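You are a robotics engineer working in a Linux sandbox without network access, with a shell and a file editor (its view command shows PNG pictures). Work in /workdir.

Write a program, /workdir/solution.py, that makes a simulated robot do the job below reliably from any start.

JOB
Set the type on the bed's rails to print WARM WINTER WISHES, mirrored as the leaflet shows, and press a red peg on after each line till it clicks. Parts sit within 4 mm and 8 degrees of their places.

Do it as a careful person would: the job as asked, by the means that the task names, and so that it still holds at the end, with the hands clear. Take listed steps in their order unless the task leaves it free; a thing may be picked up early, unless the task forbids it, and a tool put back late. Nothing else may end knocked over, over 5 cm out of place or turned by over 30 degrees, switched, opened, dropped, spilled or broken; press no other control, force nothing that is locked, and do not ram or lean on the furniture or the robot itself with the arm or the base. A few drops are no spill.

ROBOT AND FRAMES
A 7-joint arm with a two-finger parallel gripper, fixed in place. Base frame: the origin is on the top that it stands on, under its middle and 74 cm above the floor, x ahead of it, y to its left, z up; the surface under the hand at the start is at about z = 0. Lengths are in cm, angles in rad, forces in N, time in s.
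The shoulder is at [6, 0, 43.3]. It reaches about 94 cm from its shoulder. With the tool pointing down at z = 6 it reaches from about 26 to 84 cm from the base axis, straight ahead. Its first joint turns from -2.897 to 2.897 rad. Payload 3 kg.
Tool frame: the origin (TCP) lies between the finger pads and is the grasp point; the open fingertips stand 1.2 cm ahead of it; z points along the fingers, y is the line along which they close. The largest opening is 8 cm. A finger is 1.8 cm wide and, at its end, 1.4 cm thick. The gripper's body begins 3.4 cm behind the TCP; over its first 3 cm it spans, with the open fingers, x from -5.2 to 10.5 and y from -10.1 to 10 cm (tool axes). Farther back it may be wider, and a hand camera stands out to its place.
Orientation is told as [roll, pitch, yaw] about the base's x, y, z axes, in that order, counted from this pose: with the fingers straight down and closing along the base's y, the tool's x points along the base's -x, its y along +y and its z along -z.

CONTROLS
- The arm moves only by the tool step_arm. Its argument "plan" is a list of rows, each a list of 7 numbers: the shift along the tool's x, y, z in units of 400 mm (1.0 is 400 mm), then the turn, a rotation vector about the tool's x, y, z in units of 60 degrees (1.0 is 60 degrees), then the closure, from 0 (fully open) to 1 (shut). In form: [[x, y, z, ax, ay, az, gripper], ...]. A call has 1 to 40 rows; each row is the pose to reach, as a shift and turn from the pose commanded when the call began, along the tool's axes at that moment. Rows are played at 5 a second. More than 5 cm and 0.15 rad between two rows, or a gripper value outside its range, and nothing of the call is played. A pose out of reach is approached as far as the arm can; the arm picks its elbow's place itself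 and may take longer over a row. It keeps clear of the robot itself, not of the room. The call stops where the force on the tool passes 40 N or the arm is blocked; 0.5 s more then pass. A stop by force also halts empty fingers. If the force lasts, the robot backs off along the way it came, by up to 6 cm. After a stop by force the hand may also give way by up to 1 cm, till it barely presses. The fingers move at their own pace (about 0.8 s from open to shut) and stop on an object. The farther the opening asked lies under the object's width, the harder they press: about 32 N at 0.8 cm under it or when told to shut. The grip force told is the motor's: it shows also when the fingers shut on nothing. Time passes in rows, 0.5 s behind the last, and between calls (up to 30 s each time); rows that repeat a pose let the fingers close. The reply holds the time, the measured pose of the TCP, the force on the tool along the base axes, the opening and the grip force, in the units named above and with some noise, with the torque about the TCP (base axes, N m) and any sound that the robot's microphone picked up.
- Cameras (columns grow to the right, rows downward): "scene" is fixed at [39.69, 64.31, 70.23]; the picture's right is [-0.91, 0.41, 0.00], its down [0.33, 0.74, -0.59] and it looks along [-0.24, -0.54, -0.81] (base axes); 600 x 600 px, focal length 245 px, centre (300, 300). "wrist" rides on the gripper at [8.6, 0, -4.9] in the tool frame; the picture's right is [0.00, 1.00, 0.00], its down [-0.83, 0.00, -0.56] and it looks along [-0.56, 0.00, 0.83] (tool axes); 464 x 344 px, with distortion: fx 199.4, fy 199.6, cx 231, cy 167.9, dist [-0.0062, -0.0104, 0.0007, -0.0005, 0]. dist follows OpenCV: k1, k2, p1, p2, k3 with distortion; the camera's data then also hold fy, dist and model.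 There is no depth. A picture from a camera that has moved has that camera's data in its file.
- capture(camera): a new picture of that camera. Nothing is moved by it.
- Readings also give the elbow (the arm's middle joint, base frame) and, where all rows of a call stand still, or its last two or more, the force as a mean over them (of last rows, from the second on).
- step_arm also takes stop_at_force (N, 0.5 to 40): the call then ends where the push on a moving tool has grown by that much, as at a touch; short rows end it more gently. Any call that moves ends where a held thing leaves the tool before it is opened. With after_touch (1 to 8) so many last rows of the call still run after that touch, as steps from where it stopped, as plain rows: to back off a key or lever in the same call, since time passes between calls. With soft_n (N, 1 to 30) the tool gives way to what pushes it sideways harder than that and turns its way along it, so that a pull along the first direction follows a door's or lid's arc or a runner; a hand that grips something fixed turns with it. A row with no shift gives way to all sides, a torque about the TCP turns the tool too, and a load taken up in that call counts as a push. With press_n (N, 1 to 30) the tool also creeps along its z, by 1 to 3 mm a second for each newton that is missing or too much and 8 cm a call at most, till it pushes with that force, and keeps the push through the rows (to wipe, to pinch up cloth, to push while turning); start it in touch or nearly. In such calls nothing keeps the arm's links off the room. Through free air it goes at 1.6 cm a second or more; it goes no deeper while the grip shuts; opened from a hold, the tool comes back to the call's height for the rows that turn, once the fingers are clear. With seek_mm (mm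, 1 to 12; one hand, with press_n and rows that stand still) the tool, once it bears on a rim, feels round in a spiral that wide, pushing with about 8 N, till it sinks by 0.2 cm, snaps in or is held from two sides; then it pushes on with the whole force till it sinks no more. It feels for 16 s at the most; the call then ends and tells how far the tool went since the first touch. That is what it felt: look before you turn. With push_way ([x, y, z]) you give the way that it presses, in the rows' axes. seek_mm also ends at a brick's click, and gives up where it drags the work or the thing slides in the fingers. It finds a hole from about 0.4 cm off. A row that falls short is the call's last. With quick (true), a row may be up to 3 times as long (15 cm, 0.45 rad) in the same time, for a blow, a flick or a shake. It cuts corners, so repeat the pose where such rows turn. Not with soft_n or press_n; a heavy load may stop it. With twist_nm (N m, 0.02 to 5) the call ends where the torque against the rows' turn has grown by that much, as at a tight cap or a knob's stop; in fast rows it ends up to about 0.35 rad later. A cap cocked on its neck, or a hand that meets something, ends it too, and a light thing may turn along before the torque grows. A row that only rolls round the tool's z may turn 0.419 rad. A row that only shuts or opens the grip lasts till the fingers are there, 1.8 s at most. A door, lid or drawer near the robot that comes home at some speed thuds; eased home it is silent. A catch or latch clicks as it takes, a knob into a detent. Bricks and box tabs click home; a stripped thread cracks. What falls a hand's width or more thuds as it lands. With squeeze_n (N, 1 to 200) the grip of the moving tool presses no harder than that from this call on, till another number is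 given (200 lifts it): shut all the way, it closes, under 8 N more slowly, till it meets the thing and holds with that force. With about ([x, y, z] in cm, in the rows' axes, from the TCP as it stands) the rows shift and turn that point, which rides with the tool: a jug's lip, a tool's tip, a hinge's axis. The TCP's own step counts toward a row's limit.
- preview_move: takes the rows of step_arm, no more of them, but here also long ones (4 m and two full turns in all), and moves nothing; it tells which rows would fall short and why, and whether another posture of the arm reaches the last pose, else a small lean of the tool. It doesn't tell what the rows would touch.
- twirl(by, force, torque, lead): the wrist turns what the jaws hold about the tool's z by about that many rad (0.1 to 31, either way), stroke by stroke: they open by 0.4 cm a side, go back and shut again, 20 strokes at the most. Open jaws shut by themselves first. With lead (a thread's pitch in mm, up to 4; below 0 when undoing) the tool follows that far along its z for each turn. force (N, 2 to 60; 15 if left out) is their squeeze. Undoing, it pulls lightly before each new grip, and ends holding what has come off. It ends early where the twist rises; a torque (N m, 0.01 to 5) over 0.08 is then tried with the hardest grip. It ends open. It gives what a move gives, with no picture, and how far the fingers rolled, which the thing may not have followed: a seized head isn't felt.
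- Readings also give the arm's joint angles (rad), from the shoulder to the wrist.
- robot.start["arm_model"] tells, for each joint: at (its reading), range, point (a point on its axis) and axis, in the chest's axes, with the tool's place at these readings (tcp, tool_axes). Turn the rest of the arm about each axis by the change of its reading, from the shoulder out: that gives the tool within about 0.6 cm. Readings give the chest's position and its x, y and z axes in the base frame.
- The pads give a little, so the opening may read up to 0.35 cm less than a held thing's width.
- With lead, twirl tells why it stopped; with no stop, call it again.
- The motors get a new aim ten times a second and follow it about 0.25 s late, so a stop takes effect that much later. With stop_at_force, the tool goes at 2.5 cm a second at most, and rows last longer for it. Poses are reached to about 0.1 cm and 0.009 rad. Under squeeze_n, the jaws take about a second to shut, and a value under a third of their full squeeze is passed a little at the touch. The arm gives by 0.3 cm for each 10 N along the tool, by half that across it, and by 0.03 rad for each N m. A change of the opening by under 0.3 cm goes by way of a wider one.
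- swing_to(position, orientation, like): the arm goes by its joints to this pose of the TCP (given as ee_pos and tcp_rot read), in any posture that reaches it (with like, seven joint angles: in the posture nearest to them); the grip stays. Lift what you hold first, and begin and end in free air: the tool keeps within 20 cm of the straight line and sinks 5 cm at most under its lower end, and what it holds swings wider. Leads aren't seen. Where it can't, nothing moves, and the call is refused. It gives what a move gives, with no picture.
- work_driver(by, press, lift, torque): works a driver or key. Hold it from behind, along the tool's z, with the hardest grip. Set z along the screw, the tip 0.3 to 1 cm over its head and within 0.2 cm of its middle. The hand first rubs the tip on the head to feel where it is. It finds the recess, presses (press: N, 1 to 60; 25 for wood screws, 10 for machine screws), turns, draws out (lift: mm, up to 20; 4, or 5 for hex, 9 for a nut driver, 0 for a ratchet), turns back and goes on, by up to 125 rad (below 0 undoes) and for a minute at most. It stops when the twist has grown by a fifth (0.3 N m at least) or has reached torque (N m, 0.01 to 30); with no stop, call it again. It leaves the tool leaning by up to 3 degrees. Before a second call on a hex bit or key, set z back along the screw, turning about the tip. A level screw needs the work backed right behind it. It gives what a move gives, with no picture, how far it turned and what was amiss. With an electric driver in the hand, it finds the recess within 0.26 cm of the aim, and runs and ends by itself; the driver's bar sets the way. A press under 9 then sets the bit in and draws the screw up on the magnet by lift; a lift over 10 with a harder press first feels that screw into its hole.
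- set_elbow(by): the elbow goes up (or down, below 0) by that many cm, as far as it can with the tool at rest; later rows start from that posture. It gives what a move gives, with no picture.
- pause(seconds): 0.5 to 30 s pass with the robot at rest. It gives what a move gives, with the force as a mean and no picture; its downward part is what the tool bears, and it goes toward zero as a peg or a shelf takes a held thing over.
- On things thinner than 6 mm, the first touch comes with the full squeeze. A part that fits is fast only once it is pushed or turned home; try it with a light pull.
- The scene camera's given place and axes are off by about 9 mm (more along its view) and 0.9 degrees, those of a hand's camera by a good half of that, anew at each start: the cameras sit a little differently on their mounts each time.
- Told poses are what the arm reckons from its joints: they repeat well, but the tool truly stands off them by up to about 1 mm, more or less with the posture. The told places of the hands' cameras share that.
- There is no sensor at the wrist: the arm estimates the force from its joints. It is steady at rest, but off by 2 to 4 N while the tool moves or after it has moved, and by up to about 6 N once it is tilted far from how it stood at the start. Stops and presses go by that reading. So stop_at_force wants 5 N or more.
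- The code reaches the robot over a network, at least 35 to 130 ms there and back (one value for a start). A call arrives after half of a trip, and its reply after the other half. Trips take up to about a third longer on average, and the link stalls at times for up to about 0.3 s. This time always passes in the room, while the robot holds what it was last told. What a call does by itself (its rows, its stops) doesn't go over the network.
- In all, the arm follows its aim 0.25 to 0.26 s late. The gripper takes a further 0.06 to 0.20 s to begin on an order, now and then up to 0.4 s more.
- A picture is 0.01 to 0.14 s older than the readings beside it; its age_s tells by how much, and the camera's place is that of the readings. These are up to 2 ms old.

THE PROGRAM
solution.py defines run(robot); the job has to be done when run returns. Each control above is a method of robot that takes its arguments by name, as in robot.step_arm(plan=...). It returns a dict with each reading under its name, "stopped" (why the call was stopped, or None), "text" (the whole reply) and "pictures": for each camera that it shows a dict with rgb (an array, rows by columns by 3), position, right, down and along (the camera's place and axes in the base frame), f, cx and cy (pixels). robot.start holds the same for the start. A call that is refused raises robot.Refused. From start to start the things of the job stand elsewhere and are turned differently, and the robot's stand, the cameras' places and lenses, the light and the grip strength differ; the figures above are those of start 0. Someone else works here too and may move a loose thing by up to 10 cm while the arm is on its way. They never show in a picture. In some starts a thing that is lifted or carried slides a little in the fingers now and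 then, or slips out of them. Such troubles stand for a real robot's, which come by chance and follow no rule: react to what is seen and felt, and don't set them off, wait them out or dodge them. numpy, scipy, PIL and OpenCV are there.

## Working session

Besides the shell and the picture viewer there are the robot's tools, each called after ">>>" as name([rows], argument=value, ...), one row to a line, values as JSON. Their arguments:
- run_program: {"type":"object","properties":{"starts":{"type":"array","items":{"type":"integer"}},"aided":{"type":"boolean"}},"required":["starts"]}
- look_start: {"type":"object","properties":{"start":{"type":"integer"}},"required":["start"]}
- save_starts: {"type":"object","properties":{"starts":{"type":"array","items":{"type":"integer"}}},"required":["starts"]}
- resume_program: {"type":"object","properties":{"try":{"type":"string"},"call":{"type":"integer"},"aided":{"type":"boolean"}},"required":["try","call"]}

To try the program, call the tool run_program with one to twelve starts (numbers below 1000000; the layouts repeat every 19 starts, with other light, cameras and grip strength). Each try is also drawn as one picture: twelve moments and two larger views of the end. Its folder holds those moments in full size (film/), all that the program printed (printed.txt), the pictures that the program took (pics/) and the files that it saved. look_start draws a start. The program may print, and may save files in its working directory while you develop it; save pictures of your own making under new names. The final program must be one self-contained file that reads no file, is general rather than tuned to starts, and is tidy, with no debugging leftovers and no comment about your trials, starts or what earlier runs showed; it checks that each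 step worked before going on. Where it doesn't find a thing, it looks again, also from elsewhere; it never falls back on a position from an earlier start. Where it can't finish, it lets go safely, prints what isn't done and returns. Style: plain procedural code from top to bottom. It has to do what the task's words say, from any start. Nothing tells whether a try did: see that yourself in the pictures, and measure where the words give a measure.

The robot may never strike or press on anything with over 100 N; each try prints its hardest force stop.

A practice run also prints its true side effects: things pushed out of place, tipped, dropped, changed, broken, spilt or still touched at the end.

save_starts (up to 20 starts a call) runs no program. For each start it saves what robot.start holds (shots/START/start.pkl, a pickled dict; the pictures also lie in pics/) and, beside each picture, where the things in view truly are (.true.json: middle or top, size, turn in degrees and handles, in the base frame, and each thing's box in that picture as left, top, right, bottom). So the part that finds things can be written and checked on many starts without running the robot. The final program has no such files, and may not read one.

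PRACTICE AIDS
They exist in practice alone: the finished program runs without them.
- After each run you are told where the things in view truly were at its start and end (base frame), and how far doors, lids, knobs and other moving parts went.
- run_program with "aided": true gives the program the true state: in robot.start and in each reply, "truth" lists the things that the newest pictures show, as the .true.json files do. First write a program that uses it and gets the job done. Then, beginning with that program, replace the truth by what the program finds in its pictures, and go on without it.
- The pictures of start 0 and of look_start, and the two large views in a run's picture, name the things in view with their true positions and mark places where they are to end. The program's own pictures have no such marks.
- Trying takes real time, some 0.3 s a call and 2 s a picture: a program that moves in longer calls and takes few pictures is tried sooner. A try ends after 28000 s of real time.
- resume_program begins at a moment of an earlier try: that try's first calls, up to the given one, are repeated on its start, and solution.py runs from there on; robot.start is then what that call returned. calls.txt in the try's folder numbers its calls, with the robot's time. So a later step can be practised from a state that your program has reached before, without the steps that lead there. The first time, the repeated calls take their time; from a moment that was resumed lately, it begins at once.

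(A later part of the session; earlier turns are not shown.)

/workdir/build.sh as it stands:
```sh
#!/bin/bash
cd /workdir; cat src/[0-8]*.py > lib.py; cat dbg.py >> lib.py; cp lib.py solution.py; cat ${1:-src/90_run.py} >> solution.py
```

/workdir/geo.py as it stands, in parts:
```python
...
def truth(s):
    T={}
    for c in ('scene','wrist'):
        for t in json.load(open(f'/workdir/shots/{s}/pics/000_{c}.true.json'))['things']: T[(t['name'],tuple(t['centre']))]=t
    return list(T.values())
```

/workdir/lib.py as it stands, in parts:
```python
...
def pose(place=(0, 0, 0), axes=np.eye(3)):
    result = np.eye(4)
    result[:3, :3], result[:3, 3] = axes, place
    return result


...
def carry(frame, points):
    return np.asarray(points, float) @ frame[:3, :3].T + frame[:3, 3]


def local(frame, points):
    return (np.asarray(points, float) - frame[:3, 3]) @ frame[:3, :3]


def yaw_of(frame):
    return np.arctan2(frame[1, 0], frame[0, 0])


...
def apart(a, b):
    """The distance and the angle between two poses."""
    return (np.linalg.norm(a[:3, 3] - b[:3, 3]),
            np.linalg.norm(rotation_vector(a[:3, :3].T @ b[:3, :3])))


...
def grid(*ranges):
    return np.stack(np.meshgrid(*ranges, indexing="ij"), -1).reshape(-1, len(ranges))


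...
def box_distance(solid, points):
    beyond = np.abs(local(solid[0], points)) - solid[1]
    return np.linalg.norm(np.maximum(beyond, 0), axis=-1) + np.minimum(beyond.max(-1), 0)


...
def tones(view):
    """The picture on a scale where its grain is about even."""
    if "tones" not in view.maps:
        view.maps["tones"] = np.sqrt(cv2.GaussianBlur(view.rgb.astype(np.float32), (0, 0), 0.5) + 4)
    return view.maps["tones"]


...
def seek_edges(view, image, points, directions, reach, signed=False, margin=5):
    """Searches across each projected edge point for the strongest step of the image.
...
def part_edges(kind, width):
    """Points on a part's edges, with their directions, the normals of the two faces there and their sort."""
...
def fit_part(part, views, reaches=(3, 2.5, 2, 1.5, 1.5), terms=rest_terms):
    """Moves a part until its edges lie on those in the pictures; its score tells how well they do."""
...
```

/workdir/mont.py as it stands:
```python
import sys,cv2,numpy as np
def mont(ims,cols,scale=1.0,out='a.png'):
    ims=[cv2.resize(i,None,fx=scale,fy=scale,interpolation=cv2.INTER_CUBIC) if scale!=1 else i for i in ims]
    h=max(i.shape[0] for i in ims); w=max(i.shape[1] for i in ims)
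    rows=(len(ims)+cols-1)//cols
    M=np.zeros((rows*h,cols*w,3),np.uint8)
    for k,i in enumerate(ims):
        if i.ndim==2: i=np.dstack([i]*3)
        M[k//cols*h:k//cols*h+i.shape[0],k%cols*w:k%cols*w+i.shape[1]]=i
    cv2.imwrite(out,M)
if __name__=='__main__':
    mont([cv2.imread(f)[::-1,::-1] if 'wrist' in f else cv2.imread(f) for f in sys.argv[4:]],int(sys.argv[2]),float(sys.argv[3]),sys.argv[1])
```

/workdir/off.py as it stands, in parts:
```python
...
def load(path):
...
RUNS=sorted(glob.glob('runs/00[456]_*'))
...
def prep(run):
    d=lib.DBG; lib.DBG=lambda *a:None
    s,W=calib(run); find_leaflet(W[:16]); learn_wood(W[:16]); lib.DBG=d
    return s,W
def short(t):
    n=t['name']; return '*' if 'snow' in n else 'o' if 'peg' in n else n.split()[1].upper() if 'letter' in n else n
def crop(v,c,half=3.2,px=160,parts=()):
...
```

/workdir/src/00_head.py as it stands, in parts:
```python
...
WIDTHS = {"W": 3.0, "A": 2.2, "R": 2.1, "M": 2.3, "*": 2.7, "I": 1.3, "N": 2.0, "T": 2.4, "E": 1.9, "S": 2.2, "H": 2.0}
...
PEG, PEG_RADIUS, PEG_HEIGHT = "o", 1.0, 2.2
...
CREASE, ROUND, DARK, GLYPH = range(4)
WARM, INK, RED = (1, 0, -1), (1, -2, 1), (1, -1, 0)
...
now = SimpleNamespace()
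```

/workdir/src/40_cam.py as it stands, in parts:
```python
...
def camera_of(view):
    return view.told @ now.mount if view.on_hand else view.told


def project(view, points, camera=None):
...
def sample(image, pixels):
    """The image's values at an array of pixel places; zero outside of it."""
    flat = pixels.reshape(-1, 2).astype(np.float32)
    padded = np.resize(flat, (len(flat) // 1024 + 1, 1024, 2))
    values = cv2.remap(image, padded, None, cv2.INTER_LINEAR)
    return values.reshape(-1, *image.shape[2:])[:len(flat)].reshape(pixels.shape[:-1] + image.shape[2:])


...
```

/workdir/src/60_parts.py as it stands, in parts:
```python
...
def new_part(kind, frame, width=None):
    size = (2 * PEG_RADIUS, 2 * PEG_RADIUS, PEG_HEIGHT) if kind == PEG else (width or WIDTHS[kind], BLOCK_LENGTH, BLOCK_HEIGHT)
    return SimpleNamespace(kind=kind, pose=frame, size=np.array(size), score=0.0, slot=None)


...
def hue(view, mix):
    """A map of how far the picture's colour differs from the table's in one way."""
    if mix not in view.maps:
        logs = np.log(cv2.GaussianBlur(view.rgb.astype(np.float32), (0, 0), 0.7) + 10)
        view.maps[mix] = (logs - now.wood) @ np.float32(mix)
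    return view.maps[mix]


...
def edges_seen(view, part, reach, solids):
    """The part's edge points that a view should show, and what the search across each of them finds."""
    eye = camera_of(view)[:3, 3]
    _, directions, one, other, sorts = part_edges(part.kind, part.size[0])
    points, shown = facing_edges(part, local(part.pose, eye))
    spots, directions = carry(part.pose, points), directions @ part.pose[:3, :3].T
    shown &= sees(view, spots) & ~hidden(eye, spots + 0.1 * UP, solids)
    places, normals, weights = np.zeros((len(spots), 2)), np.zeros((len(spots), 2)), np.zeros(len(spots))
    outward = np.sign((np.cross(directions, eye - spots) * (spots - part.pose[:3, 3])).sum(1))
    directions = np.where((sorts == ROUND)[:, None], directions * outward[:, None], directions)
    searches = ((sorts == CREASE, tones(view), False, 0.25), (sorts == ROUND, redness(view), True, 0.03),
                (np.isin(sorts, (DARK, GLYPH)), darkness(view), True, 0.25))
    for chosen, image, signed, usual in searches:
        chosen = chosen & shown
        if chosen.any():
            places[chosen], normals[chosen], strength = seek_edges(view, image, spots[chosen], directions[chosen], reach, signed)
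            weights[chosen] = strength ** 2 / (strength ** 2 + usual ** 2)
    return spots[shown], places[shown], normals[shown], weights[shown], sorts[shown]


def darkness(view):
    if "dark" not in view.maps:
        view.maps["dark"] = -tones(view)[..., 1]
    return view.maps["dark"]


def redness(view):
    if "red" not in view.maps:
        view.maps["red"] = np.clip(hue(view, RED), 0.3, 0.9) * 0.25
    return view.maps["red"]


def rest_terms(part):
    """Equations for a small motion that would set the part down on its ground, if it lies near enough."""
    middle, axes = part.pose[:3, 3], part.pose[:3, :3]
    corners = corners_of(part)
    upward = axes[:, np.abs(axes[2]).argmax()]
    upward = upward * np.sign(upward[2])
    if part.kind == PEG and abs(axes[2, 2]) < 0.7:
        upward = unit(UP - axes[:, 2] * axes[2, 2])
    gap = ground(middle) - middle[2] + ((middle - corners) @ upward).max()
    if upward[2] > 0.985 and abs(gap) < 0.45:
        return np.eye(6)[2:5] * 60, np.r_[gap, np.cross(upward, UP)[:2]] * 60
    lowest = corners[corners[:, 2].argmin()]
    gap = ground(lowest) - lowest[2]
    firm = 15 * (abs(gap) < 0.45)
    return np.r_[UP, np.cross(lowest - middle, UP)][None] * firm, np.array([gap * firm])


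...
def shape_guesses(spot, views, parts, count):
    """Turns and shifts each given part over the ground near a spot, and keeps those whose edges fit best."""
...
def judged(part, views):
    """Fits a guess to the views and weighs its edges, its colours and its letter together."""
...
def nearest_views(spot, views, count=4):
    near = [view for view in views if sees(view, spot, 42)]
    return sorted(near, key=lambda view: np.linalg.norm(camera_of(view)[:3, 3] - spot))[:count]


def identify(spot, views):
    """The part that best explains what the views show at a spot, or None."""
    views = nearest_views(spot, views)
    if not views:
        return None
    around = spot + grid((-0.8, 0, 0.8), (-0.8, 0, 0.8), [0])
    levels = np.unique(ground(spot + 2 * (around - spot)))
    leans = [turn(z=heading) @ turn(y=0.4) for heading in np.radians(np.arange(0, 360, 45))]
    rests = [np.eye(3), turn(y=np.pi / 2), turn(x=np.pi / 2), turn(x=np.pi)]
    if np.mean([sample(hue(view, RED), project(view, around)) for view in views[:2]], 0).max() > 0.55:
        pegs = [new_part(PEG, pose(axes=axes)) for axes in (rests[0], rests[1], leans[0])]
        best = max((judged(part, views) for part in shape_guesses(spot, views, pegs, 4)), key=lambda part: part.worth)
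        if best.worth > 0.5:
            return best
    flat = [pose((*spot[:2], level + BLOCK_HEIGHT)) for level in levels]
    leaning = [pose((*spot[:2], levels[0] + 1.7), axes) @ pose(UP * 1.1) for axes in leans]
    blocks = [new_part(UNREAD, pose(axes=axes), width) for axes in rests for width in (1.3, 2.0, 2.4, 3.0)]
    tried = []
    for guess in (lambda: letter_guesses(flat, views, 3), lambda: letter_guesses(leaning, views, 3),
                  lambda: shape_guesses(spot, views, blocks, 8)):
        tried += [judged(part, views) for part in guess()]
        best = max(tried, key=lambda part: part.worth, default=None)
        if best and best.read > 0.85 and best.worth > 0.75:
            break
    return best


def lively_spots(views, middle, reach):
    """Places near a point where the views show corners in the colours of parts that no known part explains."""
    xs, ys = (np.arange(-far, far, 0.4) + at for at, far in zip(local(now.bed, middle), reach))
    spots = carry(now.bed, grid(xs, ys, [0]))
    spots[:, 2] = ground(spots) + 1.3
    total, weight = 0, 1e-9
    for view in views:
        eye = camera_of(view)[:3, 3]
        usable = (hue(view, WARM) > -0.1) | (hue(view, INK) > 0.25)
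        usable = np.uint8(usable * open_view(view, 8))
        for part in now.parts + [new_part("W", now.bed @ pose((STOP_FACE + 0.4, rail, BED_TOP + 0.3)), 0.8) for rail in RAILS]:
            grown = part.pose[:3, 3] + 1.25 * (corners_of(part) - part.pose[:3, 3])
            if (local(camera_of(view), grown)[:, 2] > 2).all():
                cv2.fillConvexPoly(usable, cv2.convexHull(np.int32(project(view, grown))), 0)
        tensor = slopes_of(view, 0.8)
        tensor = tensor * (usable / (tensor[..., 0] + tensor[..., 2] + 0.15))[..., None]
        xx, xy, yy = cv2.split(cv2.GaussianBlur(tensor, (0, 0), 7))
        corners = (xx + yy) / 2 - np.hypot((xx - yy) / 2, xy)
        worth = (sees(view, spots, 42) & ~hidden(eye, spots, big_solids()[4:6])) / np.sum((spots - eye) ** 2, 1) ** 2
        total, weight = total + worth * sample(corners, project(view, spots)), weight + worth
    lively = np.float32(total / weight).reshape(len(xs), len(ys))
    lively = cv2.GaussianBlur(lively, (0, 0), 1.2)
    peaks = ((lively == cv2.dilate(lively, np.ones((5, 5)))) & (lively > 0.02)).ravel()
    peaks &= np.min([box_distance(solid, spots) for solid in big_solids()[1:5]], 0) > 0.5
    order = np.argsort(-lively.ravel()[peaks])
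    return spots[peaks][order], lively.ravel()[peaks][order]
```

View /workdir/a.png

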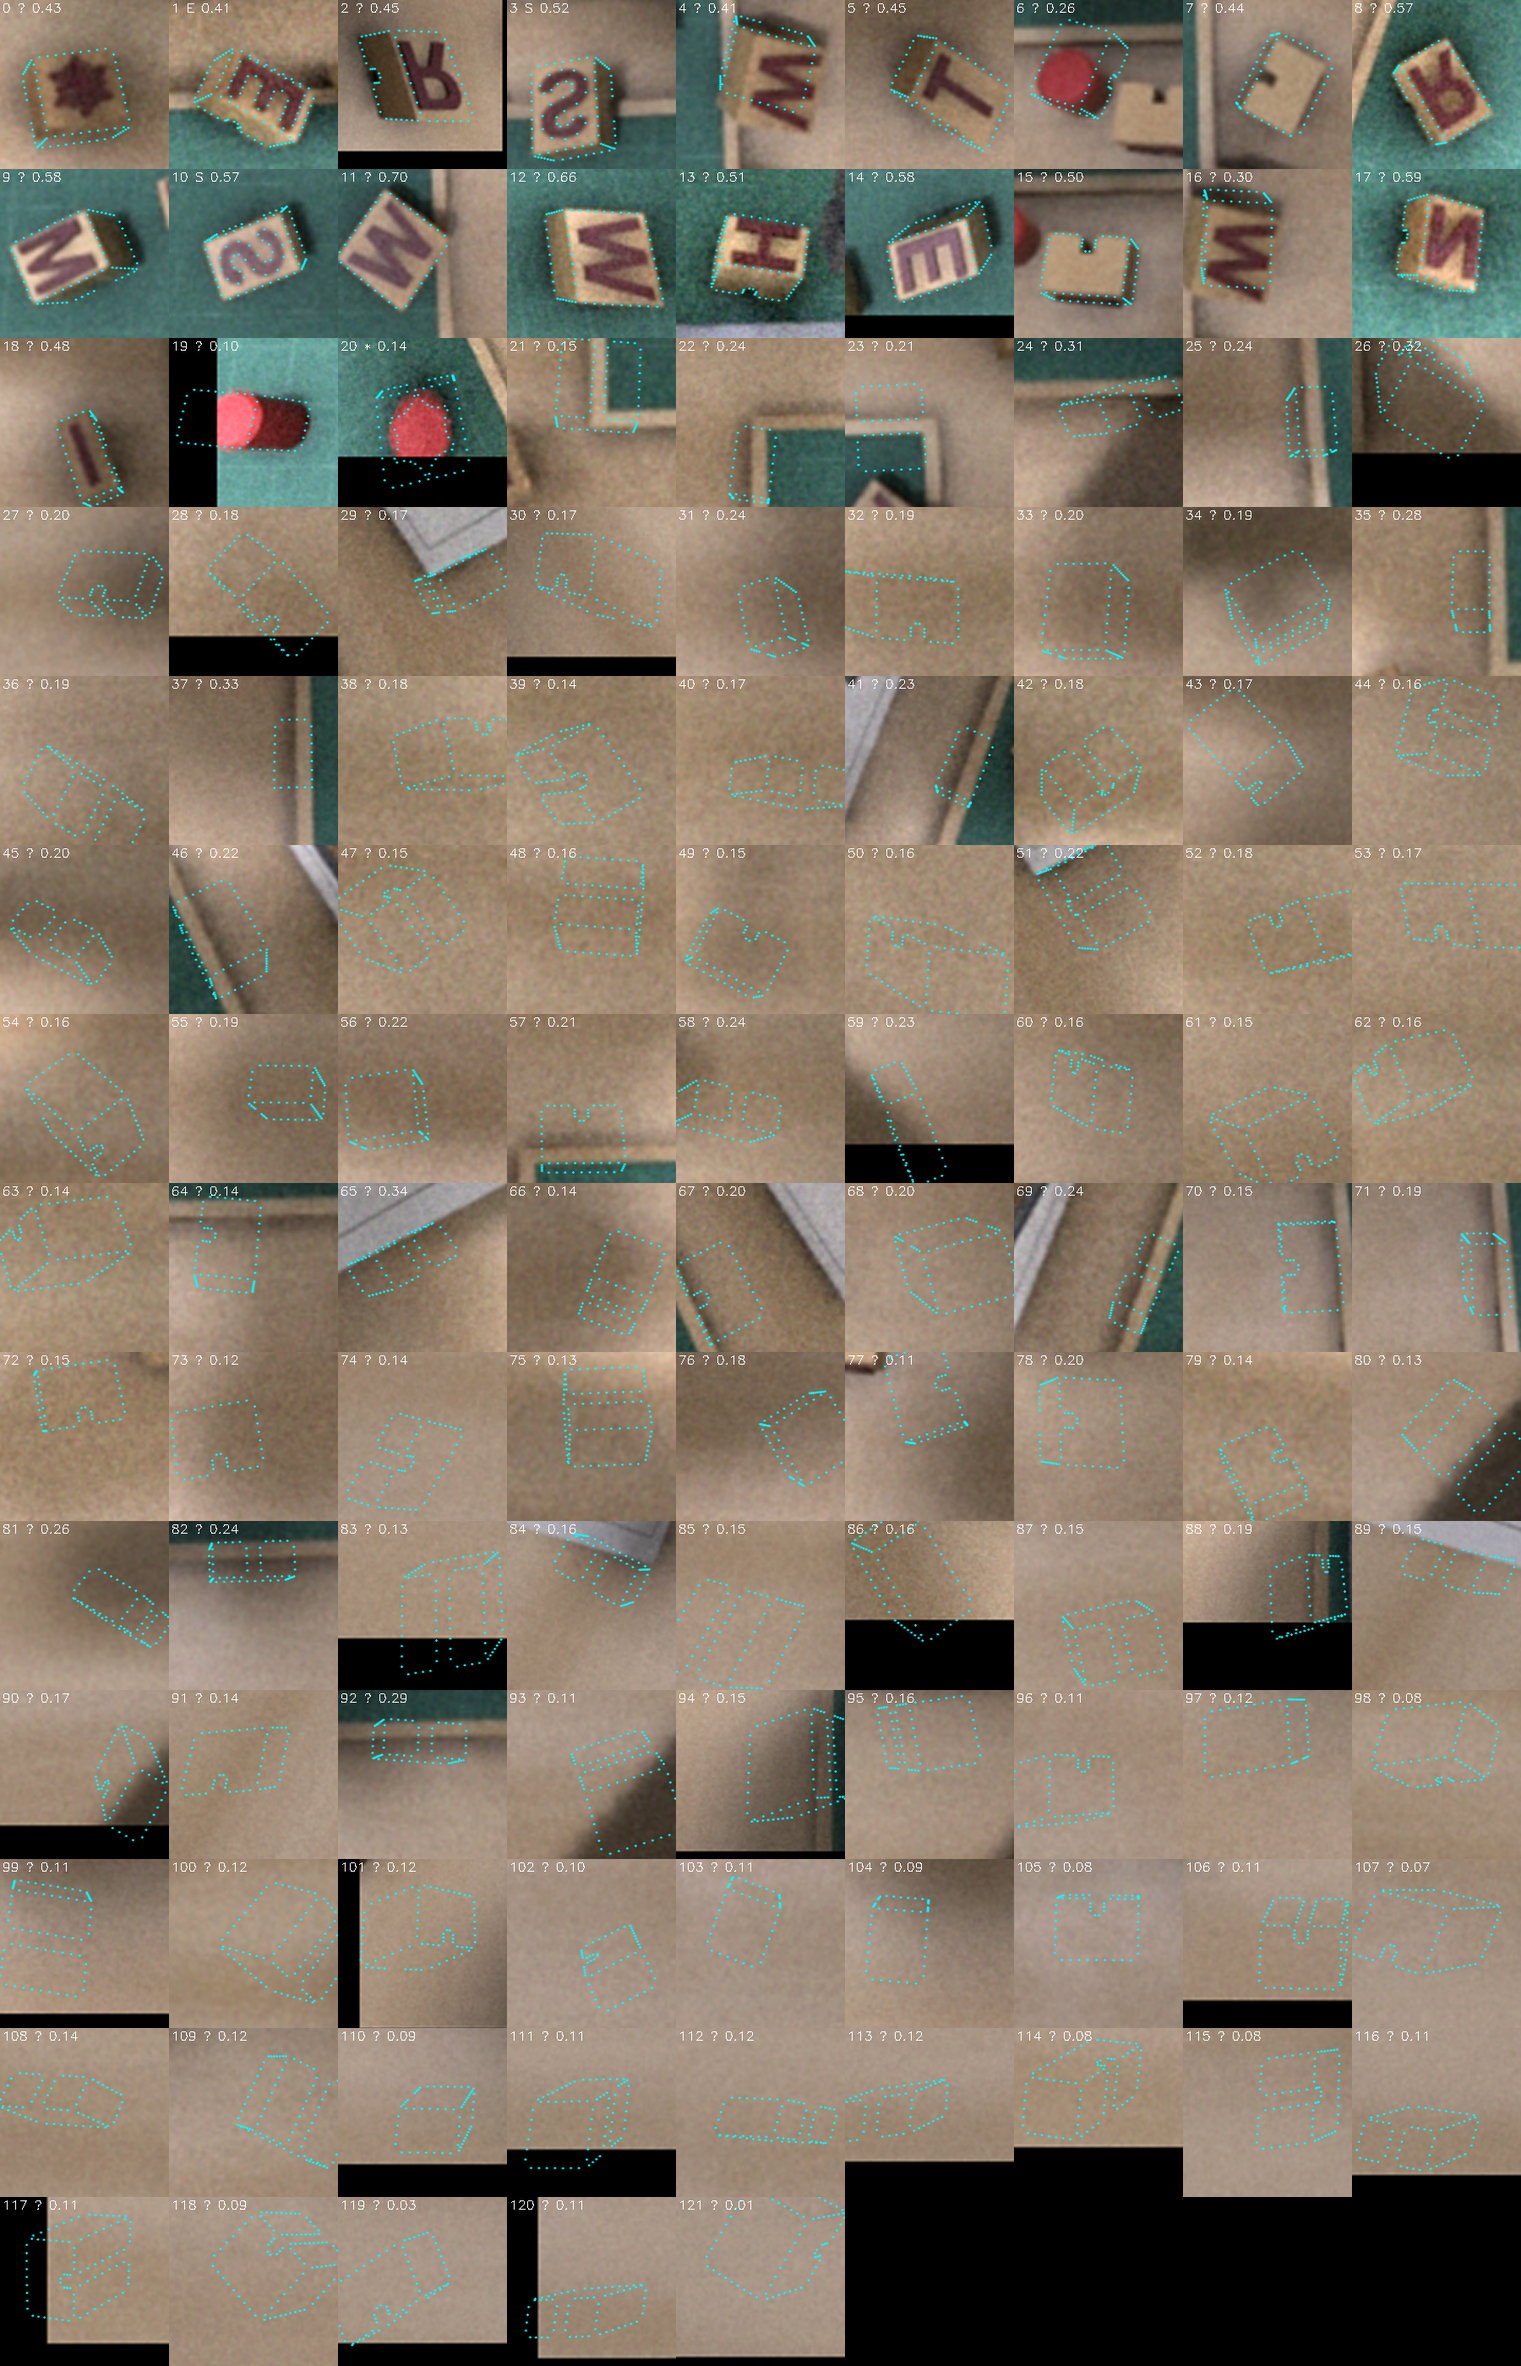

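```bash
cd /workdir && python3 - <<'EOF'
s=open('src/60_parts.py').read()
s=s.replace('darkness(view)','lightness(view)').replace('''    if "dark" not in view.maps:
        view.maps["dark"] = -tones(view)[..., 1]
    return view.maps["dark"]''','''    if "light" not in view.maps:
        view.maps["light"] = 1.5 * tones(view)[..., 1]
    return view.maps["light"]''')
s=s.replace("(lively > 0.02)","(lively > 0.11)")
open('src/60_parts.py','w').write(s)
EOF
./build.sh exp1.py; python3 t8.py 5; cat > t9.py <<'EOF'
from off import *
run=[r for r in RUNS if r.endswith('start5')][0]
s,W=prep(run); W=W[:16]
for uv in ((-21,-11),(22,15)):
    sp=carry(now.bed,(*uv,1.3)); V=nearest_views(sp,W)
    around = sp + grid((-0.8, 0, 0.8), (-0.8, 0, 0.8), [0])
    print(np.mean([sample(hue(view, RED), project(view, around)) for view in V[:2]], 0).max())
    for p in shape_guesses(sp,V,[new_part(PEG,pose())],2):
        a=p.pose[:3,3].copy(); judged(p,V); print(a,p.pose[:3,3],p.score,p.colour)
EOF
python3 t9.py
```

```text
runs/005_start5 26 0.4155251979827881
 0 0.271 * w2.7 sc 0.63 rd 0.96 col 1.00 worth 0.79 tilt   0  0.1s [38. 23.] * 0 [ 0.01  0.13 -0.04] 180 [-0.1 -0.4]
 1 0.253 E w1.9 sc 0.65 rd 0.96 col 0.98 worth 0.80 tilt   0  0.1s [-1. 19.] E 0 [ 0.05  0.09 -0.05] 0 [ 0.1 -0.7]
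 2 0.248 R w2.1 sc 0.59 rd 0.96 col 1.00 worth 0.74 tilt   0  0.7s [ -6. -14.] R 0 [ 0.04  0.09 -0.05] 0 [0.1 0.4]
 3 0.247 S w2.2 sc 0.65 rd 0.96 col 1.00 worth 0.82 tilt   0  0.1s [ 4. 19.]
 4 0.244 W w3.0 sc 0.64 rd 0.94 col 1.00 worth 0.79 tilt  18  0.2s [35. -1.] W 19 [ 0.    0.09 -0.01] -1 [0.1 0.6]
 5 0.241 T w2.4 sc 0.58 rd 0.96 col 1.00 worth 0.73 tilt   0  0.5s [ -4. -21.] T 0 [ 0.05  0.02 -0.05] -1 [0.7 0.4]
 6 0.232 * w2.7 sc 0.26 rd 0.84 col 0.77 worth 0.23 tilt  23  0.6s [-21. -11.]
 7 0.227 ? w1.3 sc 0.52 rd 0.00 col 1.00 worth 0.52 tilt  90  0.4s [36.  4.] I 90 [-0.02  0.1  -0.05] -166 [0.6 0.5]
 8 0.226 R w2.1 sc 0.68 rd 0.96 col 1.00 worth 0.86 tilt   0  0.1s [-16.  15.] R 0 [ 0.1   0.06 -0.05] 0 [ 0.1 -0.2]
 9 0.226 M w2.3 sc 0.62 rd 0.94 col 0.97 worth 0.74 tilt   0  0.7s [20.  7.] M 0 [-0.01  0.11 -0.04] -1 [-0.2 -0.3]
10 0.225 S w2.2 sc 0.68 rd 0.96 col 0.98 worth 0.84 tilt   1  0.1s [30.  1.] S 0 [-0.07  0.09 -0.04] 1 [-0.   0.2]
11 0.214 W w3.0 sc 0.76 rd 0.96 col 0.99 worth 0.95 tilt   0  0.1s [33. 14.] W 0 [-0.04  0.06 -0.04] 0 [-1.  -0.5]
12 0.213 W w3.0 sc 0.73 rd 0.96 col 0.98 worth 0.90 tilt   0  0.1s [-24.  12.] W 0 [ 0.07  0.04 -0.04] 0 [0.4 0.2]
13 0.210 H w2.0 sc 0.66 rd 0.97 col 0.98 worth 0.82 tilt   0  0.1s [ 4. 10.] H 0 [-0.02  0.03 -0.06] 0 [ 0.  -0.1]
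14 0.209 E w1.9 sc 0.72 rd 0.97 col 0.97 worth 0.89 tilt   0  0.1s [24.  9.] E 0 [ 0.01  0.04 -0.05] 0 [0.2 0.4]
skip 0.20677163
15 0.205 ? w2.0 sc 0.55 rd 0.00 col 1.00 worth 0.55 tilt  90  0.7s [-18. -12.] A 90 [-0.01 -0.01 -0.1 ] 25 [ 0.2 -0.7]
skip 0.20328718
16 0.193 N w2.0 sc 0.67 rd 0.95 col 1.00 worth 0.84 tilt   0  0.1s [-27.   3.] N 0 [ 0.01  0.04 -0.04] -180 [-0.1  0.5]
17 0.171 I w1.3 sc 0.58 rd 0.95 col 1.00 worth 0.73 tilt   0  0.5s [-38.  -9.] I 0 [-0.    0.02 -0.04] 179 [ 1.1 -0.8]
skip 0.17017443
18 0.167 ? w2.0 sc 0.40 rd 0.00 col 0.24 worth 0.10 tilt   0  0.9s [-19.   3.]
19 0.137 * w2.7 sc 0.24 rd 0.90 col 0.51 worth 0.14 tilt  21  0.9s [22. 15.]
20 0.134 ? w1.3 sc 0.42 rd 0.00 col 0.35 worth 0.15 tilt  91  0.4s [-34.  -9.]
21 0.125 ? w1.3 sc 0.29 rd 0.00 col 0.84 worth 0.24 tilt  85  0.5s [-34.  18.]
22 0.122 ? w2.4 sc 0.35 rd 0.00 col 0.53 worth 0.19 tilt  91  0.4s [34. 18.]
0.70352066
[48.7   30.033  1.1  ] [48.65  30.037  1.098] 0.32892626829107763 0.9775645387229759
[48.7   30.033  1.1  ] [48.65  30.037  1.098] 0.32892626829108007 0.9833807724438847
0.66790324
[ 35.845 -19.749   2.   ] [ 35.787 -19.761   2.   ] 0.33442690134746 0.995632263285016
[ 35.845 -19.749   2.   ] [ 35.787 -19.761   2.   ] 0.334426901347446 0.9913745952230054
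```

```bash
cd /workdir && python3 - <<'EOF'
s=open('src/60_parts.py').read()
a=s.index('def lightness'); b=s.index('def rest_terms')
s=s[:a]+'''def mixed(view, mix):
    if ("mixed", mix) not in view.maps:
        view.maps["mixed", mix] = tones(view) @ np.float32(mix)
    return view.maps["mixed", mix]


'''+s[b:]
s=s.replace('''    searches = ((sorts == CREASE, tones(view), False, 0.25), (sorts == ROUND, redness(view), True, 0.03),
                (np.isin(sorts, (DARK, GLYPH)), lightness(view), True, 0.25))
    for chosen, image, signed, usual in searches:
        chosen = chosen & shown
        if chosen.any():
            places[chosen], normals[chosen], strength = seek_edges(view, image, spots[chosen], directions[chosen], reach, signed)
            weights[chosen] = strength ** 2 / (strength ** 2 + usual ** 2)
''','''    for chosen, mix in ((sorts == CREASE, None), (sorts == ROUND, RED), (sorts >= DARK, (0, 1.5, 0))):
        chosen = chosen & shown
        if chosen.any():
            image = mixed(view, mix) if mix else tones(view)
            places[chosen], normals[chosen], strength = seek_edges(view, image, spots[chosen], directions[chosen], reach, bool(mix))
            weights[chosen] = strength ** 2 / (strength ** 2 + 0.25 ** 2)
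''')
s=s.replace("if best and best.read > 0.85 and best.worth > 0.75:","if best and best.read > 0.9 and best.worth > 0.6:")
s+='''

def find_parts(views, middle, reach):
    """Adds the parts that the views show near a point; gives the places that stay unexplained."""
    doubts = []
    for spot, liveliness in zip(*lively_spots(views, middle, reach)):
        if all(box_distance((part.pose, part.size / 2), spot) > 0.3 for part in now.parts):
            part = identify(spot, views)
            if part and part.worth > 0.42 and all(apart(part.pose, other.pose)[0] > 1.3 for other in now.parts):
                now.parts.append(part)
            elif liveliness > 0.15:
                doubts.append(spot)
    return [spot for spot in doubts if all(box_distance((part.pose, part.size / 2), spot) > 0.8 for part in now.parts)]
'''
open('src/60_parts.py','w').write(s)
EOF
./build.sh exp1.py; cat > t8.py <<'EOF'
from off import *
import time, multiprocessing as mp
cv2.setNumThreads(1)
def one(run):
    s,W=prep(run); A=W; W=W[:16] if '006' not in run else W[:-5]; T=truth(s%19)
    t0=time.time(); doubts=find_parts(W,carry(now.bed,(0,-1,0)),(52,32)); dt=time.time()-t0
    out='%s %.0fs n=%d %s doubts %s'%(run[5:],dt,len(now.parts),''.join(sorted(p.kind for p in now.parts)),[local(now.bed,d)[:2].round().tolist() for d in doubts])
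    ims=[]
    def add(c,parts,txt):
        V=nearest_views(c,W)
        if V: im=crop(V[0],c,parts=parts,px=150); cv2.putText(im,txt,(2,12),0,0.42,(255,255,255)); ims.append(im)
    for t in T:
        if short(t) not in list(WIDTHS)+['o']: continue
        p=min(now.parts,key=lambda p:np.linalg.norm(p.pose[:3,3]-t['centre'])); d=p.pose[:3,3]-t['centre']; tilt=np.degrees(np.arccos(min(1,p.pose[2,2])))
        dy=(np.degrees(yaw_of(p.pose))-t['yaw']+180)%360-180
        if p.kind in 'IHN*': dy=(dy+90)%180-90
        if t['tilt']>60 or p.kind=='o': dy=0
        if np.linalg.norm(d)>0.25 or (p.kind!=short(t) and t['tilt']<60) or abs(tilt-t['tilt'])>4 or abs(dy)>5:
            out+='\n   BAD %s tilt %d at %s: %s w%.1f d=%s tilt %.0f dyaw %.0f worth %.2f'%(short(t),t['tilt'],local(now.bed,t['centre'])[:2].round(),p.kind,p.size[0],d.round(1),tilt,dy,p.worth)
            if np.linalg.norm(d)>2: add(np.array(t['centre']),[],'%d miss %s'%(s,short(t)))
    for p in now.parts:
        if p.kind=='?' or (p.kind=='o' and (p.pose[2,2]<.99 or p.worth<.6)) or (p.kind!='o' and (p.read<0.9 or p.worth<.6)): add(p.pose[:3,3],[p],'%d %s %.2f %.2f t%d'%(s,p.kind,p.worth,p.read,np.degrees(np.arccos(min(1,p.pose[2,2])))))
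    for d in doubts: add(d,[],'%d doubt'%s)
    pickle.dump(now.parts,open(run+'/parts.pkl','wb'))
    return out,ims
R=[r for r in RUNS if len(sys.argv)<2 or r.split('start')[1] in sys.argv[1:]]
with mp.Pool(2) as P: res=P.map(one,R)
for o,_ in res: print(o)
mont([i for _,ims in res for i in ims],12,1,'a.png')
EOF
export OMP_NUM_THREADS=1 OPENBLAS_NUM_THREADS=1; python3 t8.py
```

```text
004_start0 3s n=19 *AEEHIMNRRSSTWWWooo doubts [[-34.0, -9.0]]
   BAD I tilt 0 at [21.  7.]: * w2.7 d=[ 2.4 -5.6 -0.1] tilt 1 dyaw 20 worth 0.94
004_start15 6s n=18 *AEEHIIMNRRSTWWooo doubts []
   BAD W tilt 21 at [-29. -11.]: W w3.0 d=[-0.   0.3 -0.4] tilt 0 dyaw -0 worth 0.61
   BAD I tilt 0 at [33. 15.]: I w1.3 d=[-0.8 -0.5 -0.8] tilt 29 dyaw -0 worth 0.51
   BAD N tilt 0 at [-22.  17.]: N w2.0 d=[ 0.  -0.4 -0.9] tilt 4 dyaw -1 worth 0.58
   BAD W tilt 29 at [-2. 19.]: o w2.0 d=[15.1 11.2  0.2] tilt 0 dyaw 0 worth 0.59
004_start6 4s n=20 *?EEHIIMNRRSSTWWWooo doubts [[34.0, -9.0]]
005_start1 5s n=20 *?AEEHIIMNRRSSTWWooo doubts []
   BAD A tilt 0 at [-34.  15.]: A w2.2 d=[ 0. -0.  0.] tilt 7 dyaw 1 worth 0.75
005_start10 5s n=20 *??AEEHIIMNRSTWWWooo doubts []
005_start11 5s n=18 *?AEEHIMNRSSTWWWoo doubts [[34.0, -9.0]]
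   BAD R tilt 0 at [-34.  -5.]: R w2.1 d=[-0.3 -0.4 -0.3] tilt 23 dyaw 3 worth 0.54
   BAD I tilt 0 at [-30.   6.]: W w3.0 d=[-5.  -1.3 -0.1] tilt 0 dyaw -10 worth 0.91
005_start2 5s n=19 *?AEEHIMNRRSTWWWooo doubts [[-34.0, -9.0]]
   BAD N tilt 19 at [-29.  20.]: N w2.0 d=[-0.2  0.3  0.2] tilt 26 dyaw 1 worth 0.48
   BAD I tilt 0 at [-21.  13.]: A w2.2 d=[-0.8  8.3 -0. ] tilt 0 dyaw -28 worth 0.77
   BAD E tilt 0 at [-34.  16.]: E w1.9 d=[0.1 0.4 0.1] tilt 7 dyaw 2 worth 0.78
005_start3 7s n=19 ?AEEHIIMNRRSSTWWWoo doubts [[34.0, -9.0]]
005_start4 4s n=19 *AEEHIMNRRSSTWWWooo doubts []
   BAD I tilt 0 at [28.  2.]: H w2.0 d=[ 1.5  6.2 -0. ] tilt 0 dyaw 64 worth 0.84
005_start5 6s n=19 *??EEHIMNRRSSTWWWoo doubts []
005_start7 4s n=20 *?AEEHIIMNRRSSTWWooo doubts [[34.0, -9.0]]
   BAD W tilt 0 at [-20. -23.]: ? w3.0 d=[-0.2 -0.1 -0. ] tilt 1 dyaw -90 worth 0.59
005_start8 5s n=18 *?AEEHIMNRSSTWWWoo doubts [[-25.0, 18.0], [34.0, -9.0]]
   BAD I tilt 0 at [20.  3.]: S w2.2 d=[-0.1 -9.2 -0. ] tilt 0 dyaw 130 worth 0.92
005_start9 4s n=19 *AEEHIIMNRRSSTWWWoo doubts []
   BAD T tilt 0 at [-33.  -9.]: T w2.4 d=[ 0.1 -0.1 -0.8] tilt 3 dyaw -0 worth 0.69
006_start13 6s n=19 *??EEHIIMNRRSTWWWoo doubts [[34.0, -9.0], [-21.0, 17.0]]
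006_start14 4s n=20 *?AEEHIINRRSSTWWWooo doubts [[34.0, -9.0]]
006_start16 8s n=19 *??AEEHIINRRSSWWWoo doubts [[34.0, -9.0]]
   BAD M tilt 90 at [25. 21.]: ? w2.0 d=[-0.1 -0.1 -0. ] tilt 180 dyaw 0 worth 0.58
006_start17 6s n=16 *?AEHIMNRRSTWWWo doubts [[6.0, 20.0], [-14.0, 20.0]]
   BAD I tilt 0 at [11. 15.]: M w2.3 d=[-9.6 -5.9 -0.1] tilt 0 dyaw -125 worth 0.85
   BAD S tilt 29 at [ 6. 19.]: E w1.9 d=[5.2 8.  0.2] tilt 0 dyaw 42 worth 0.74
006_start18 4s n=19 *??AEEHIIMNRRSWWWoo doubts []
006_start19 2s n=19 *AEEHIMNRRSSTWWWooo doubts []
   BAD I tilt 0 at [21.  7.]: * w2.7 d=[ 2.5 -5.5 -0.1] tilt 0 dyaw 20 worth 1.01
006_start25 6s n=18 *?EEHIIMNRRSSTWWWo doubts [[-3.0, 18.0], [34.0, -9.0]]
   BAD I tilt 0 at [34. 10.]: I w1.3 d=[-0.  -0.4 -0.4] tilt 25 dyaw -3 worth 0.64
006_start34 6s n=17 *AEEHIIMNRRSSTWWo doubts [[-28.0, 18.0], [-2.0, 21.0], [-0.0, 19.0]]
   BAD W tilt 21 at [-29. -11.]: W w3.0 d=[ 0.1  0.4 -0.4] tilt 0 dyaw 1 worth 0.67
   BAD W tilt 29 at [-2. 19.]: N w2.0 d=[19.9  1.9  0.3] tilt 0 dyaw -54 worth 0.73
```

View /workdir/a.png

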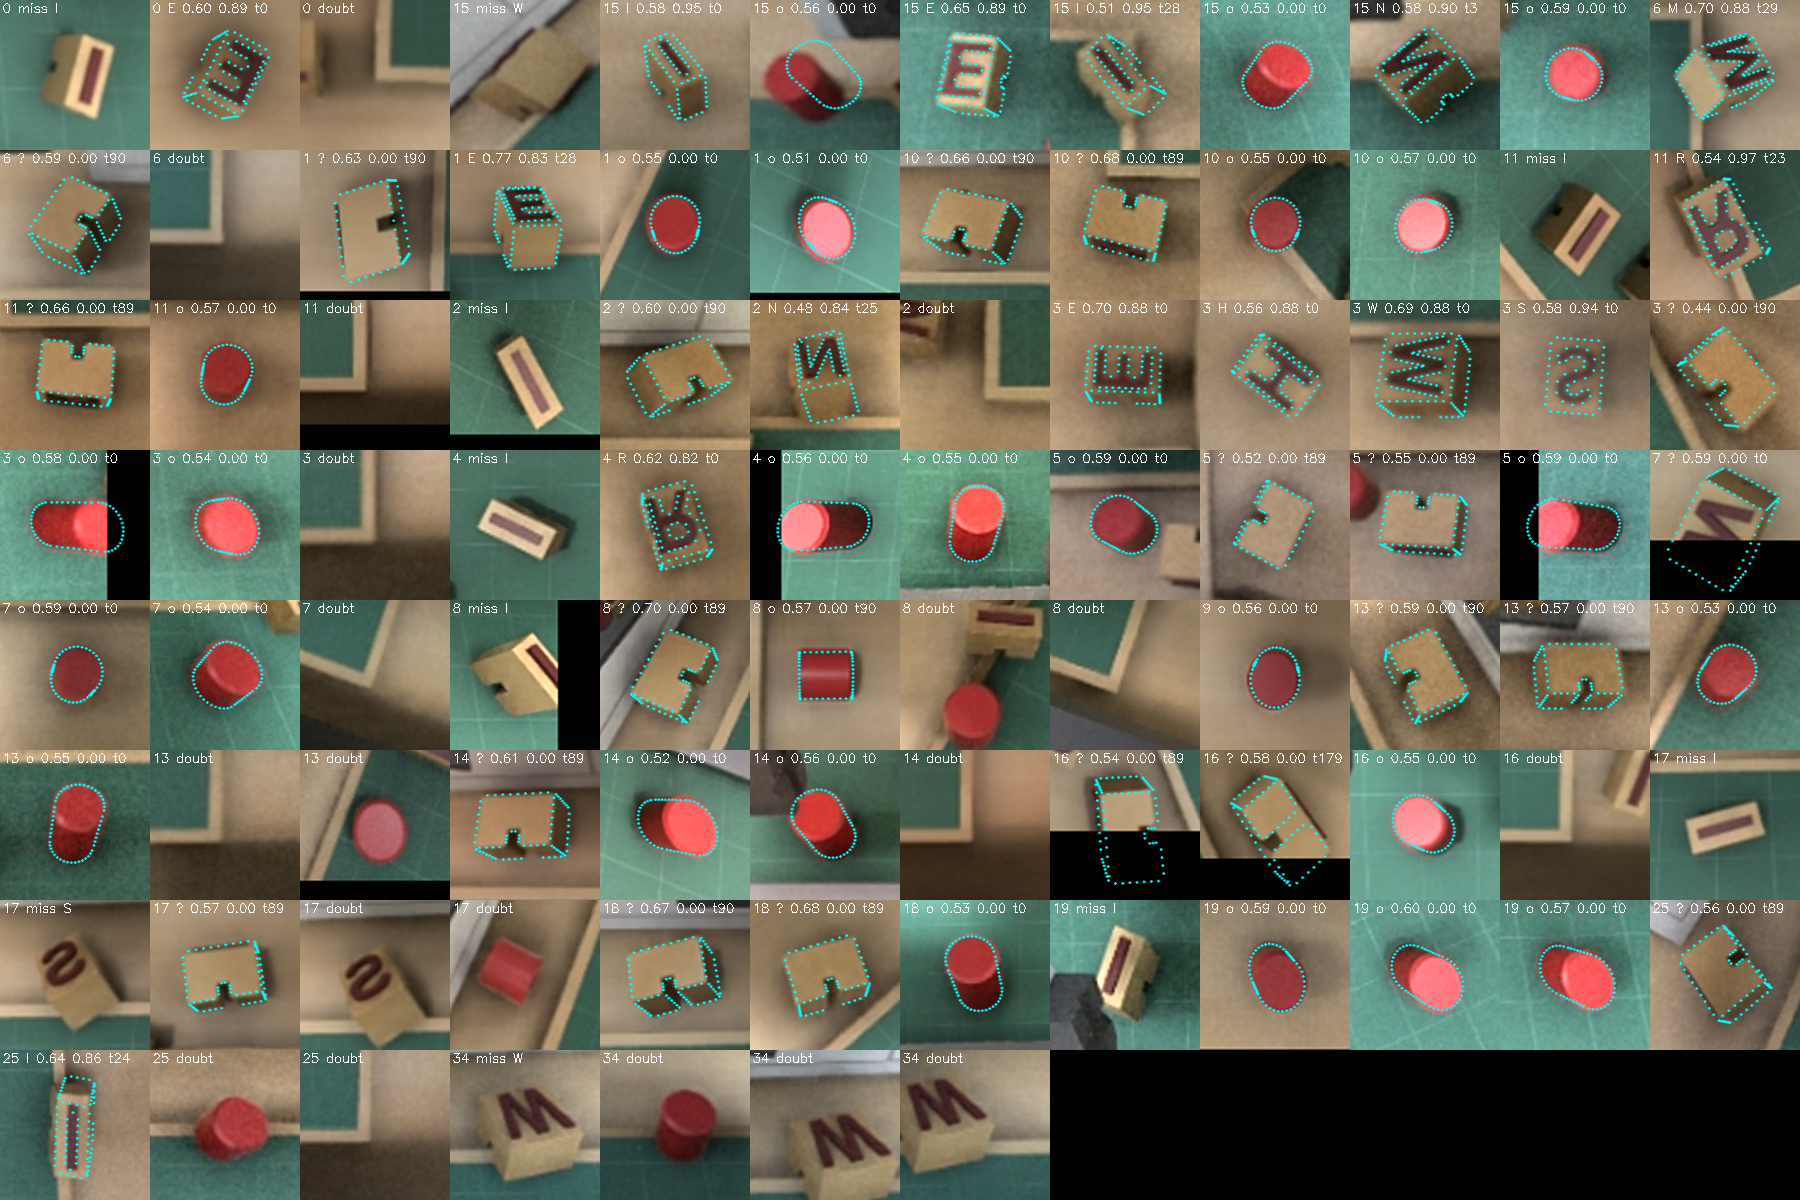

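```bash
cd /workdir && cat > t10.py <<'EOF'
from off import *
import copy, multiprocessing as mp
cv2.setNumThreads(1)
D=[]
for run in RUNS[3:]:
    s,W=prep(run); P=pickle.load(open(run+'/parts.pkl','rb'))
    D.append((dict(vars(now)),W,P))
def total(sel):
    lib.part_edges.cache_clear(); out=[]
    for st,W,P in D:
        vars(now).update(st); now.parts=P
        for p in P:
            if sel(p):
                V=[v for v in nearest_views(p.pose[:3,3],W) if np.linalg.norm(camera_of(v)[:3,3]-p.pose[:3,3])<26]
                if len(V)>1:
                    q=new_part(p.kind,p.pose.copy(),None if p.kind!='?' else p.size[0]); fit_part(q,V,(1.5,1.5,1.5)); out.append(q.score)
    return np.mean(out)
def scan(a):
    name,vals,sel=a
    sel={'o':lambda p:p.kind=='o' and p.pose[2,2]>.99,'b':lambda p:p.kind in 'WHEI' and p.read>.9,'?':lambda p:p.kind=='?' and p.worth>.55}.get(sel,lambda p:p.kind==sel and p.read>.9)
    r=[]
    if name in WIDTHS:
        old=WIDTHS[name]
        for v in vals: WIDTHS[name]=old+v; r.append(total(sel))
        WIDTHS[name]=old; vals=old+np.array(vals)
    else:
        old=getattr(lib,name)
        for v in vals: setattr(lib,name,v); r.append(total(sel))
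        setattr(lib,name,old)
    c=np.polyfit(vals,r,2)
    return '%s %s %s best %.3f'%(name,np.round(vals,2),np.round(r,3),-c[1]/2/c[0])
jobs=[('PEG_RADIUS',[.9,.95,1,1.05,1.1,1.15],'o'),('PEG_HEIGHT',[2,2.1,2.2,2.3,2.4],'o'),('BLOCK_LENGTH',[2.9,2.95,3,3.05,3.1],'b'),('BLOCK_HEIGHT',[2.25,2.3,2.35,2.4,2.45],'b'),('RELIEF',[.05,.1,.15,.2,.25],'b'),('GROOVE_WIDTH',[.4,.45,.5,.55,.6],'?'),('GROOVE_DEPTH',[.5,.6,.65,.7,.8],'?')]+[(k,[-.1,-.05,0,.05,.1,.15],k) for k in WIDTHS]
with mp.Pool(2) as P:
    for o in P.imap(scan,jobs): print(o)
print([t for s in range(19) for t in truth(s) if 'peg' in t['name']][:2])
EOF
export OMP_NUM_THREADS=1 OPENBLAS_NUM_THREADS=1; python3 t10.py
```

```text
PEG_RADIUS [0.9  0.95 1.   1.05 1.1  1.15] [0.334 0.428 0.553 0.62  0.507 0.338] best 1.031
PEG_HEIGHT [2.  2.1 2.2 2.3 2.4] [0.444 0.524 0.553 0.506 0.471] best 2.208
BLOCK_LENGTH [2.9  2.95 3.   3.05 3.1 ] [0.67  0.696 0.704 0.69  0.661] best 2.993
BLOCK_HEIGHT [2.25 2.3  2.35 2.4  2.45] [0.735 0.717 0.678 0.631 0.585] best 2.138
RELIEF [0.05 0.1  0.15 0.2  0.25] [0.648 0.682 0.708 0.718 0.707] best 0.201
GROOVE_WIDTH [0.4  0.45 0.5  0.55 0.6 ] [0.608 0.611 0.609 0.591 0.58 ] best 0.437
GROOVE_DEPTH [0.5  0.6  0.65 0.7  0.8 ] [0.601 0.609 0.621 0.622 0.615] best 0.708
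W [2.9  2.95 3.   3.05 3.1  3.15] [nan nan nan nan nan nan] best nan
A [2.1  2.15 2.2  2.25 2.3  2.35] [nan nan nan nan nan nan] best nan
R [2.   2.05 2.1  2.15 2.2  2.25] [nan nan nan nan nan nan] best nan
M [2.2  2.25 2.3  2.35 2.4  2.45] [nan nan nan nan nan nan] best nan
* [2.6  2.65 2.7  2.75 2.8  2.85] [nan nan nan nan nan nan] best nan
I [1.2  1.25 1.3  1.35 1.4  1.45] [nan nan nan nan nan nan] best nan
N [1.9  1.95 2.   2.05 2.1  2.15] [nan nan nan nan nan nan] best nan
T [2.3  2.35 2.4  2.45 2.5  2.55] [nan nan nan nan nan nan] best nan
E [1.8  1.85 1.9  1.95 2.   2.05] [nan nan nan nan nan nan] best nan
S [2.1  2.15 2.2  2.25 2.3  2.35] [nan nan nan nan nan nan] best nan
H [1.9  1.95 2.   2.05 2.1  2.15] [nan nan nan nan nan nan] best nan
[]
numpy/_core/fromnumeric.py:3860: RuntimeWarning: Mean of empty slice.
  return _methods._mean(a, axis=axis, dtype=dtype,
numpy/_core/_methods.py:144: RuntimeWarning: invalid value encountered in scalar divide
  ret = ret.dtype.type(ret / rcount)
```

```bash
cd /workdir && python3 - <<'EOF'
s=open('t10.py').read()
s=s.replace("name,vals,sel=a\n","name,vals,key=a\n").replace(".get(sel,lambda p:p.kind==sel and",".get(key,lambda p:p.kind==key and")
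a=s.index("jobs=")
s=s[:a]+'''
def hr(a):
    lib.BLOCK_HEIGHT,lib.RELIEF=a[0]+a[1],a[1]
    return a,round(total(lambda p:p.kind in 'WHEI' and p.read>.9),3)
with mp.Pool(2) as P:
    r=P.map(hr,[(b,r) for b in (2.0,2.05,2.1,2.15) for r in (.12,.16,.2,.24,.28)])
    print(np.array([x[1] for x in r]).reshape(4,5))
b,r=max(r,key=lambda x:x[1])[0]; lib.BLOCK_HEIGHT,lib.RELIEF=b+r,r
with mp.Pool(2) as P:
    for o in P.imap(scan,[(k,[-.1,-.05,0,.05,.1,.15],k) for k in WIDTHS]): print(o)
'''
open('t10.py','w').write(s)
EOF
export OMP_NUM_THREADS=1 OPENBLAS_NUM_THREADS=1; python3 t10.py
```

```text
[[0.681 0.691 0.694 0.689 0.677]
 [0.719 0.725 0.722 0.709 0.69 ]
 [0.735 0.734 0.724 0.707 0.686]
 [0.725 0.718 0.702 0.682 0.662]]
W [2.9  2.95 3.   3.05 3.1  3.15] [0.69  0.725 0.747 0.747 0.727 0.693] best 3.027
A [2.1  2.15 2.2  2.25 2.3  2.35] [0.672 0.729 0.765 0.767 0.737 0.689] best 2.230
R [2.   2.05 2.1  2.15 2.2  2.25] [0.673 0.705 0.725 0.729 0.709 0.67 ] best 2.125
M [2.2  2.25 2.3  2.35 2.4  2.45] [0.679 0.705 0.728 0.737 0.717 0.678] best 2.328
* [2.6  2.65 2.7  2.75 2.8  2.85] [0.646 0.688 0.723 0.728 0.714 0.678] best 2.742
I [1.2  1.25 1.3  1.35 1.4  1.45] [0.637 0.693 0.719 0.708 0.668 0.604] best 1.313
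N [1.9  1.95 2.   2.05 2.1  2.15] [0.637 0.658 0.683 0.698 0.69  0.667] best 2.054
T [2.3  2.35 2.4  2.45 2.5  2.55] [0.74  0.766 0.748 0.693 0.635 0.581] best 2.337
E [1.8  1.85 1.9  1.95 2.   2.05] [0.677 0.71  0.737 0.75  0.736 0.697] best 1.939
S [2.1  2.15 2.2  2.25 2.3  2.35] [0.674 0.707 0.709 0.687 0.649 0.612] best 2.186
H [1.9  1.95 2.   2.05 2.1  2.15] [0.664 0.692 0.717 0.713 0.686 0.645] best 2.016
```

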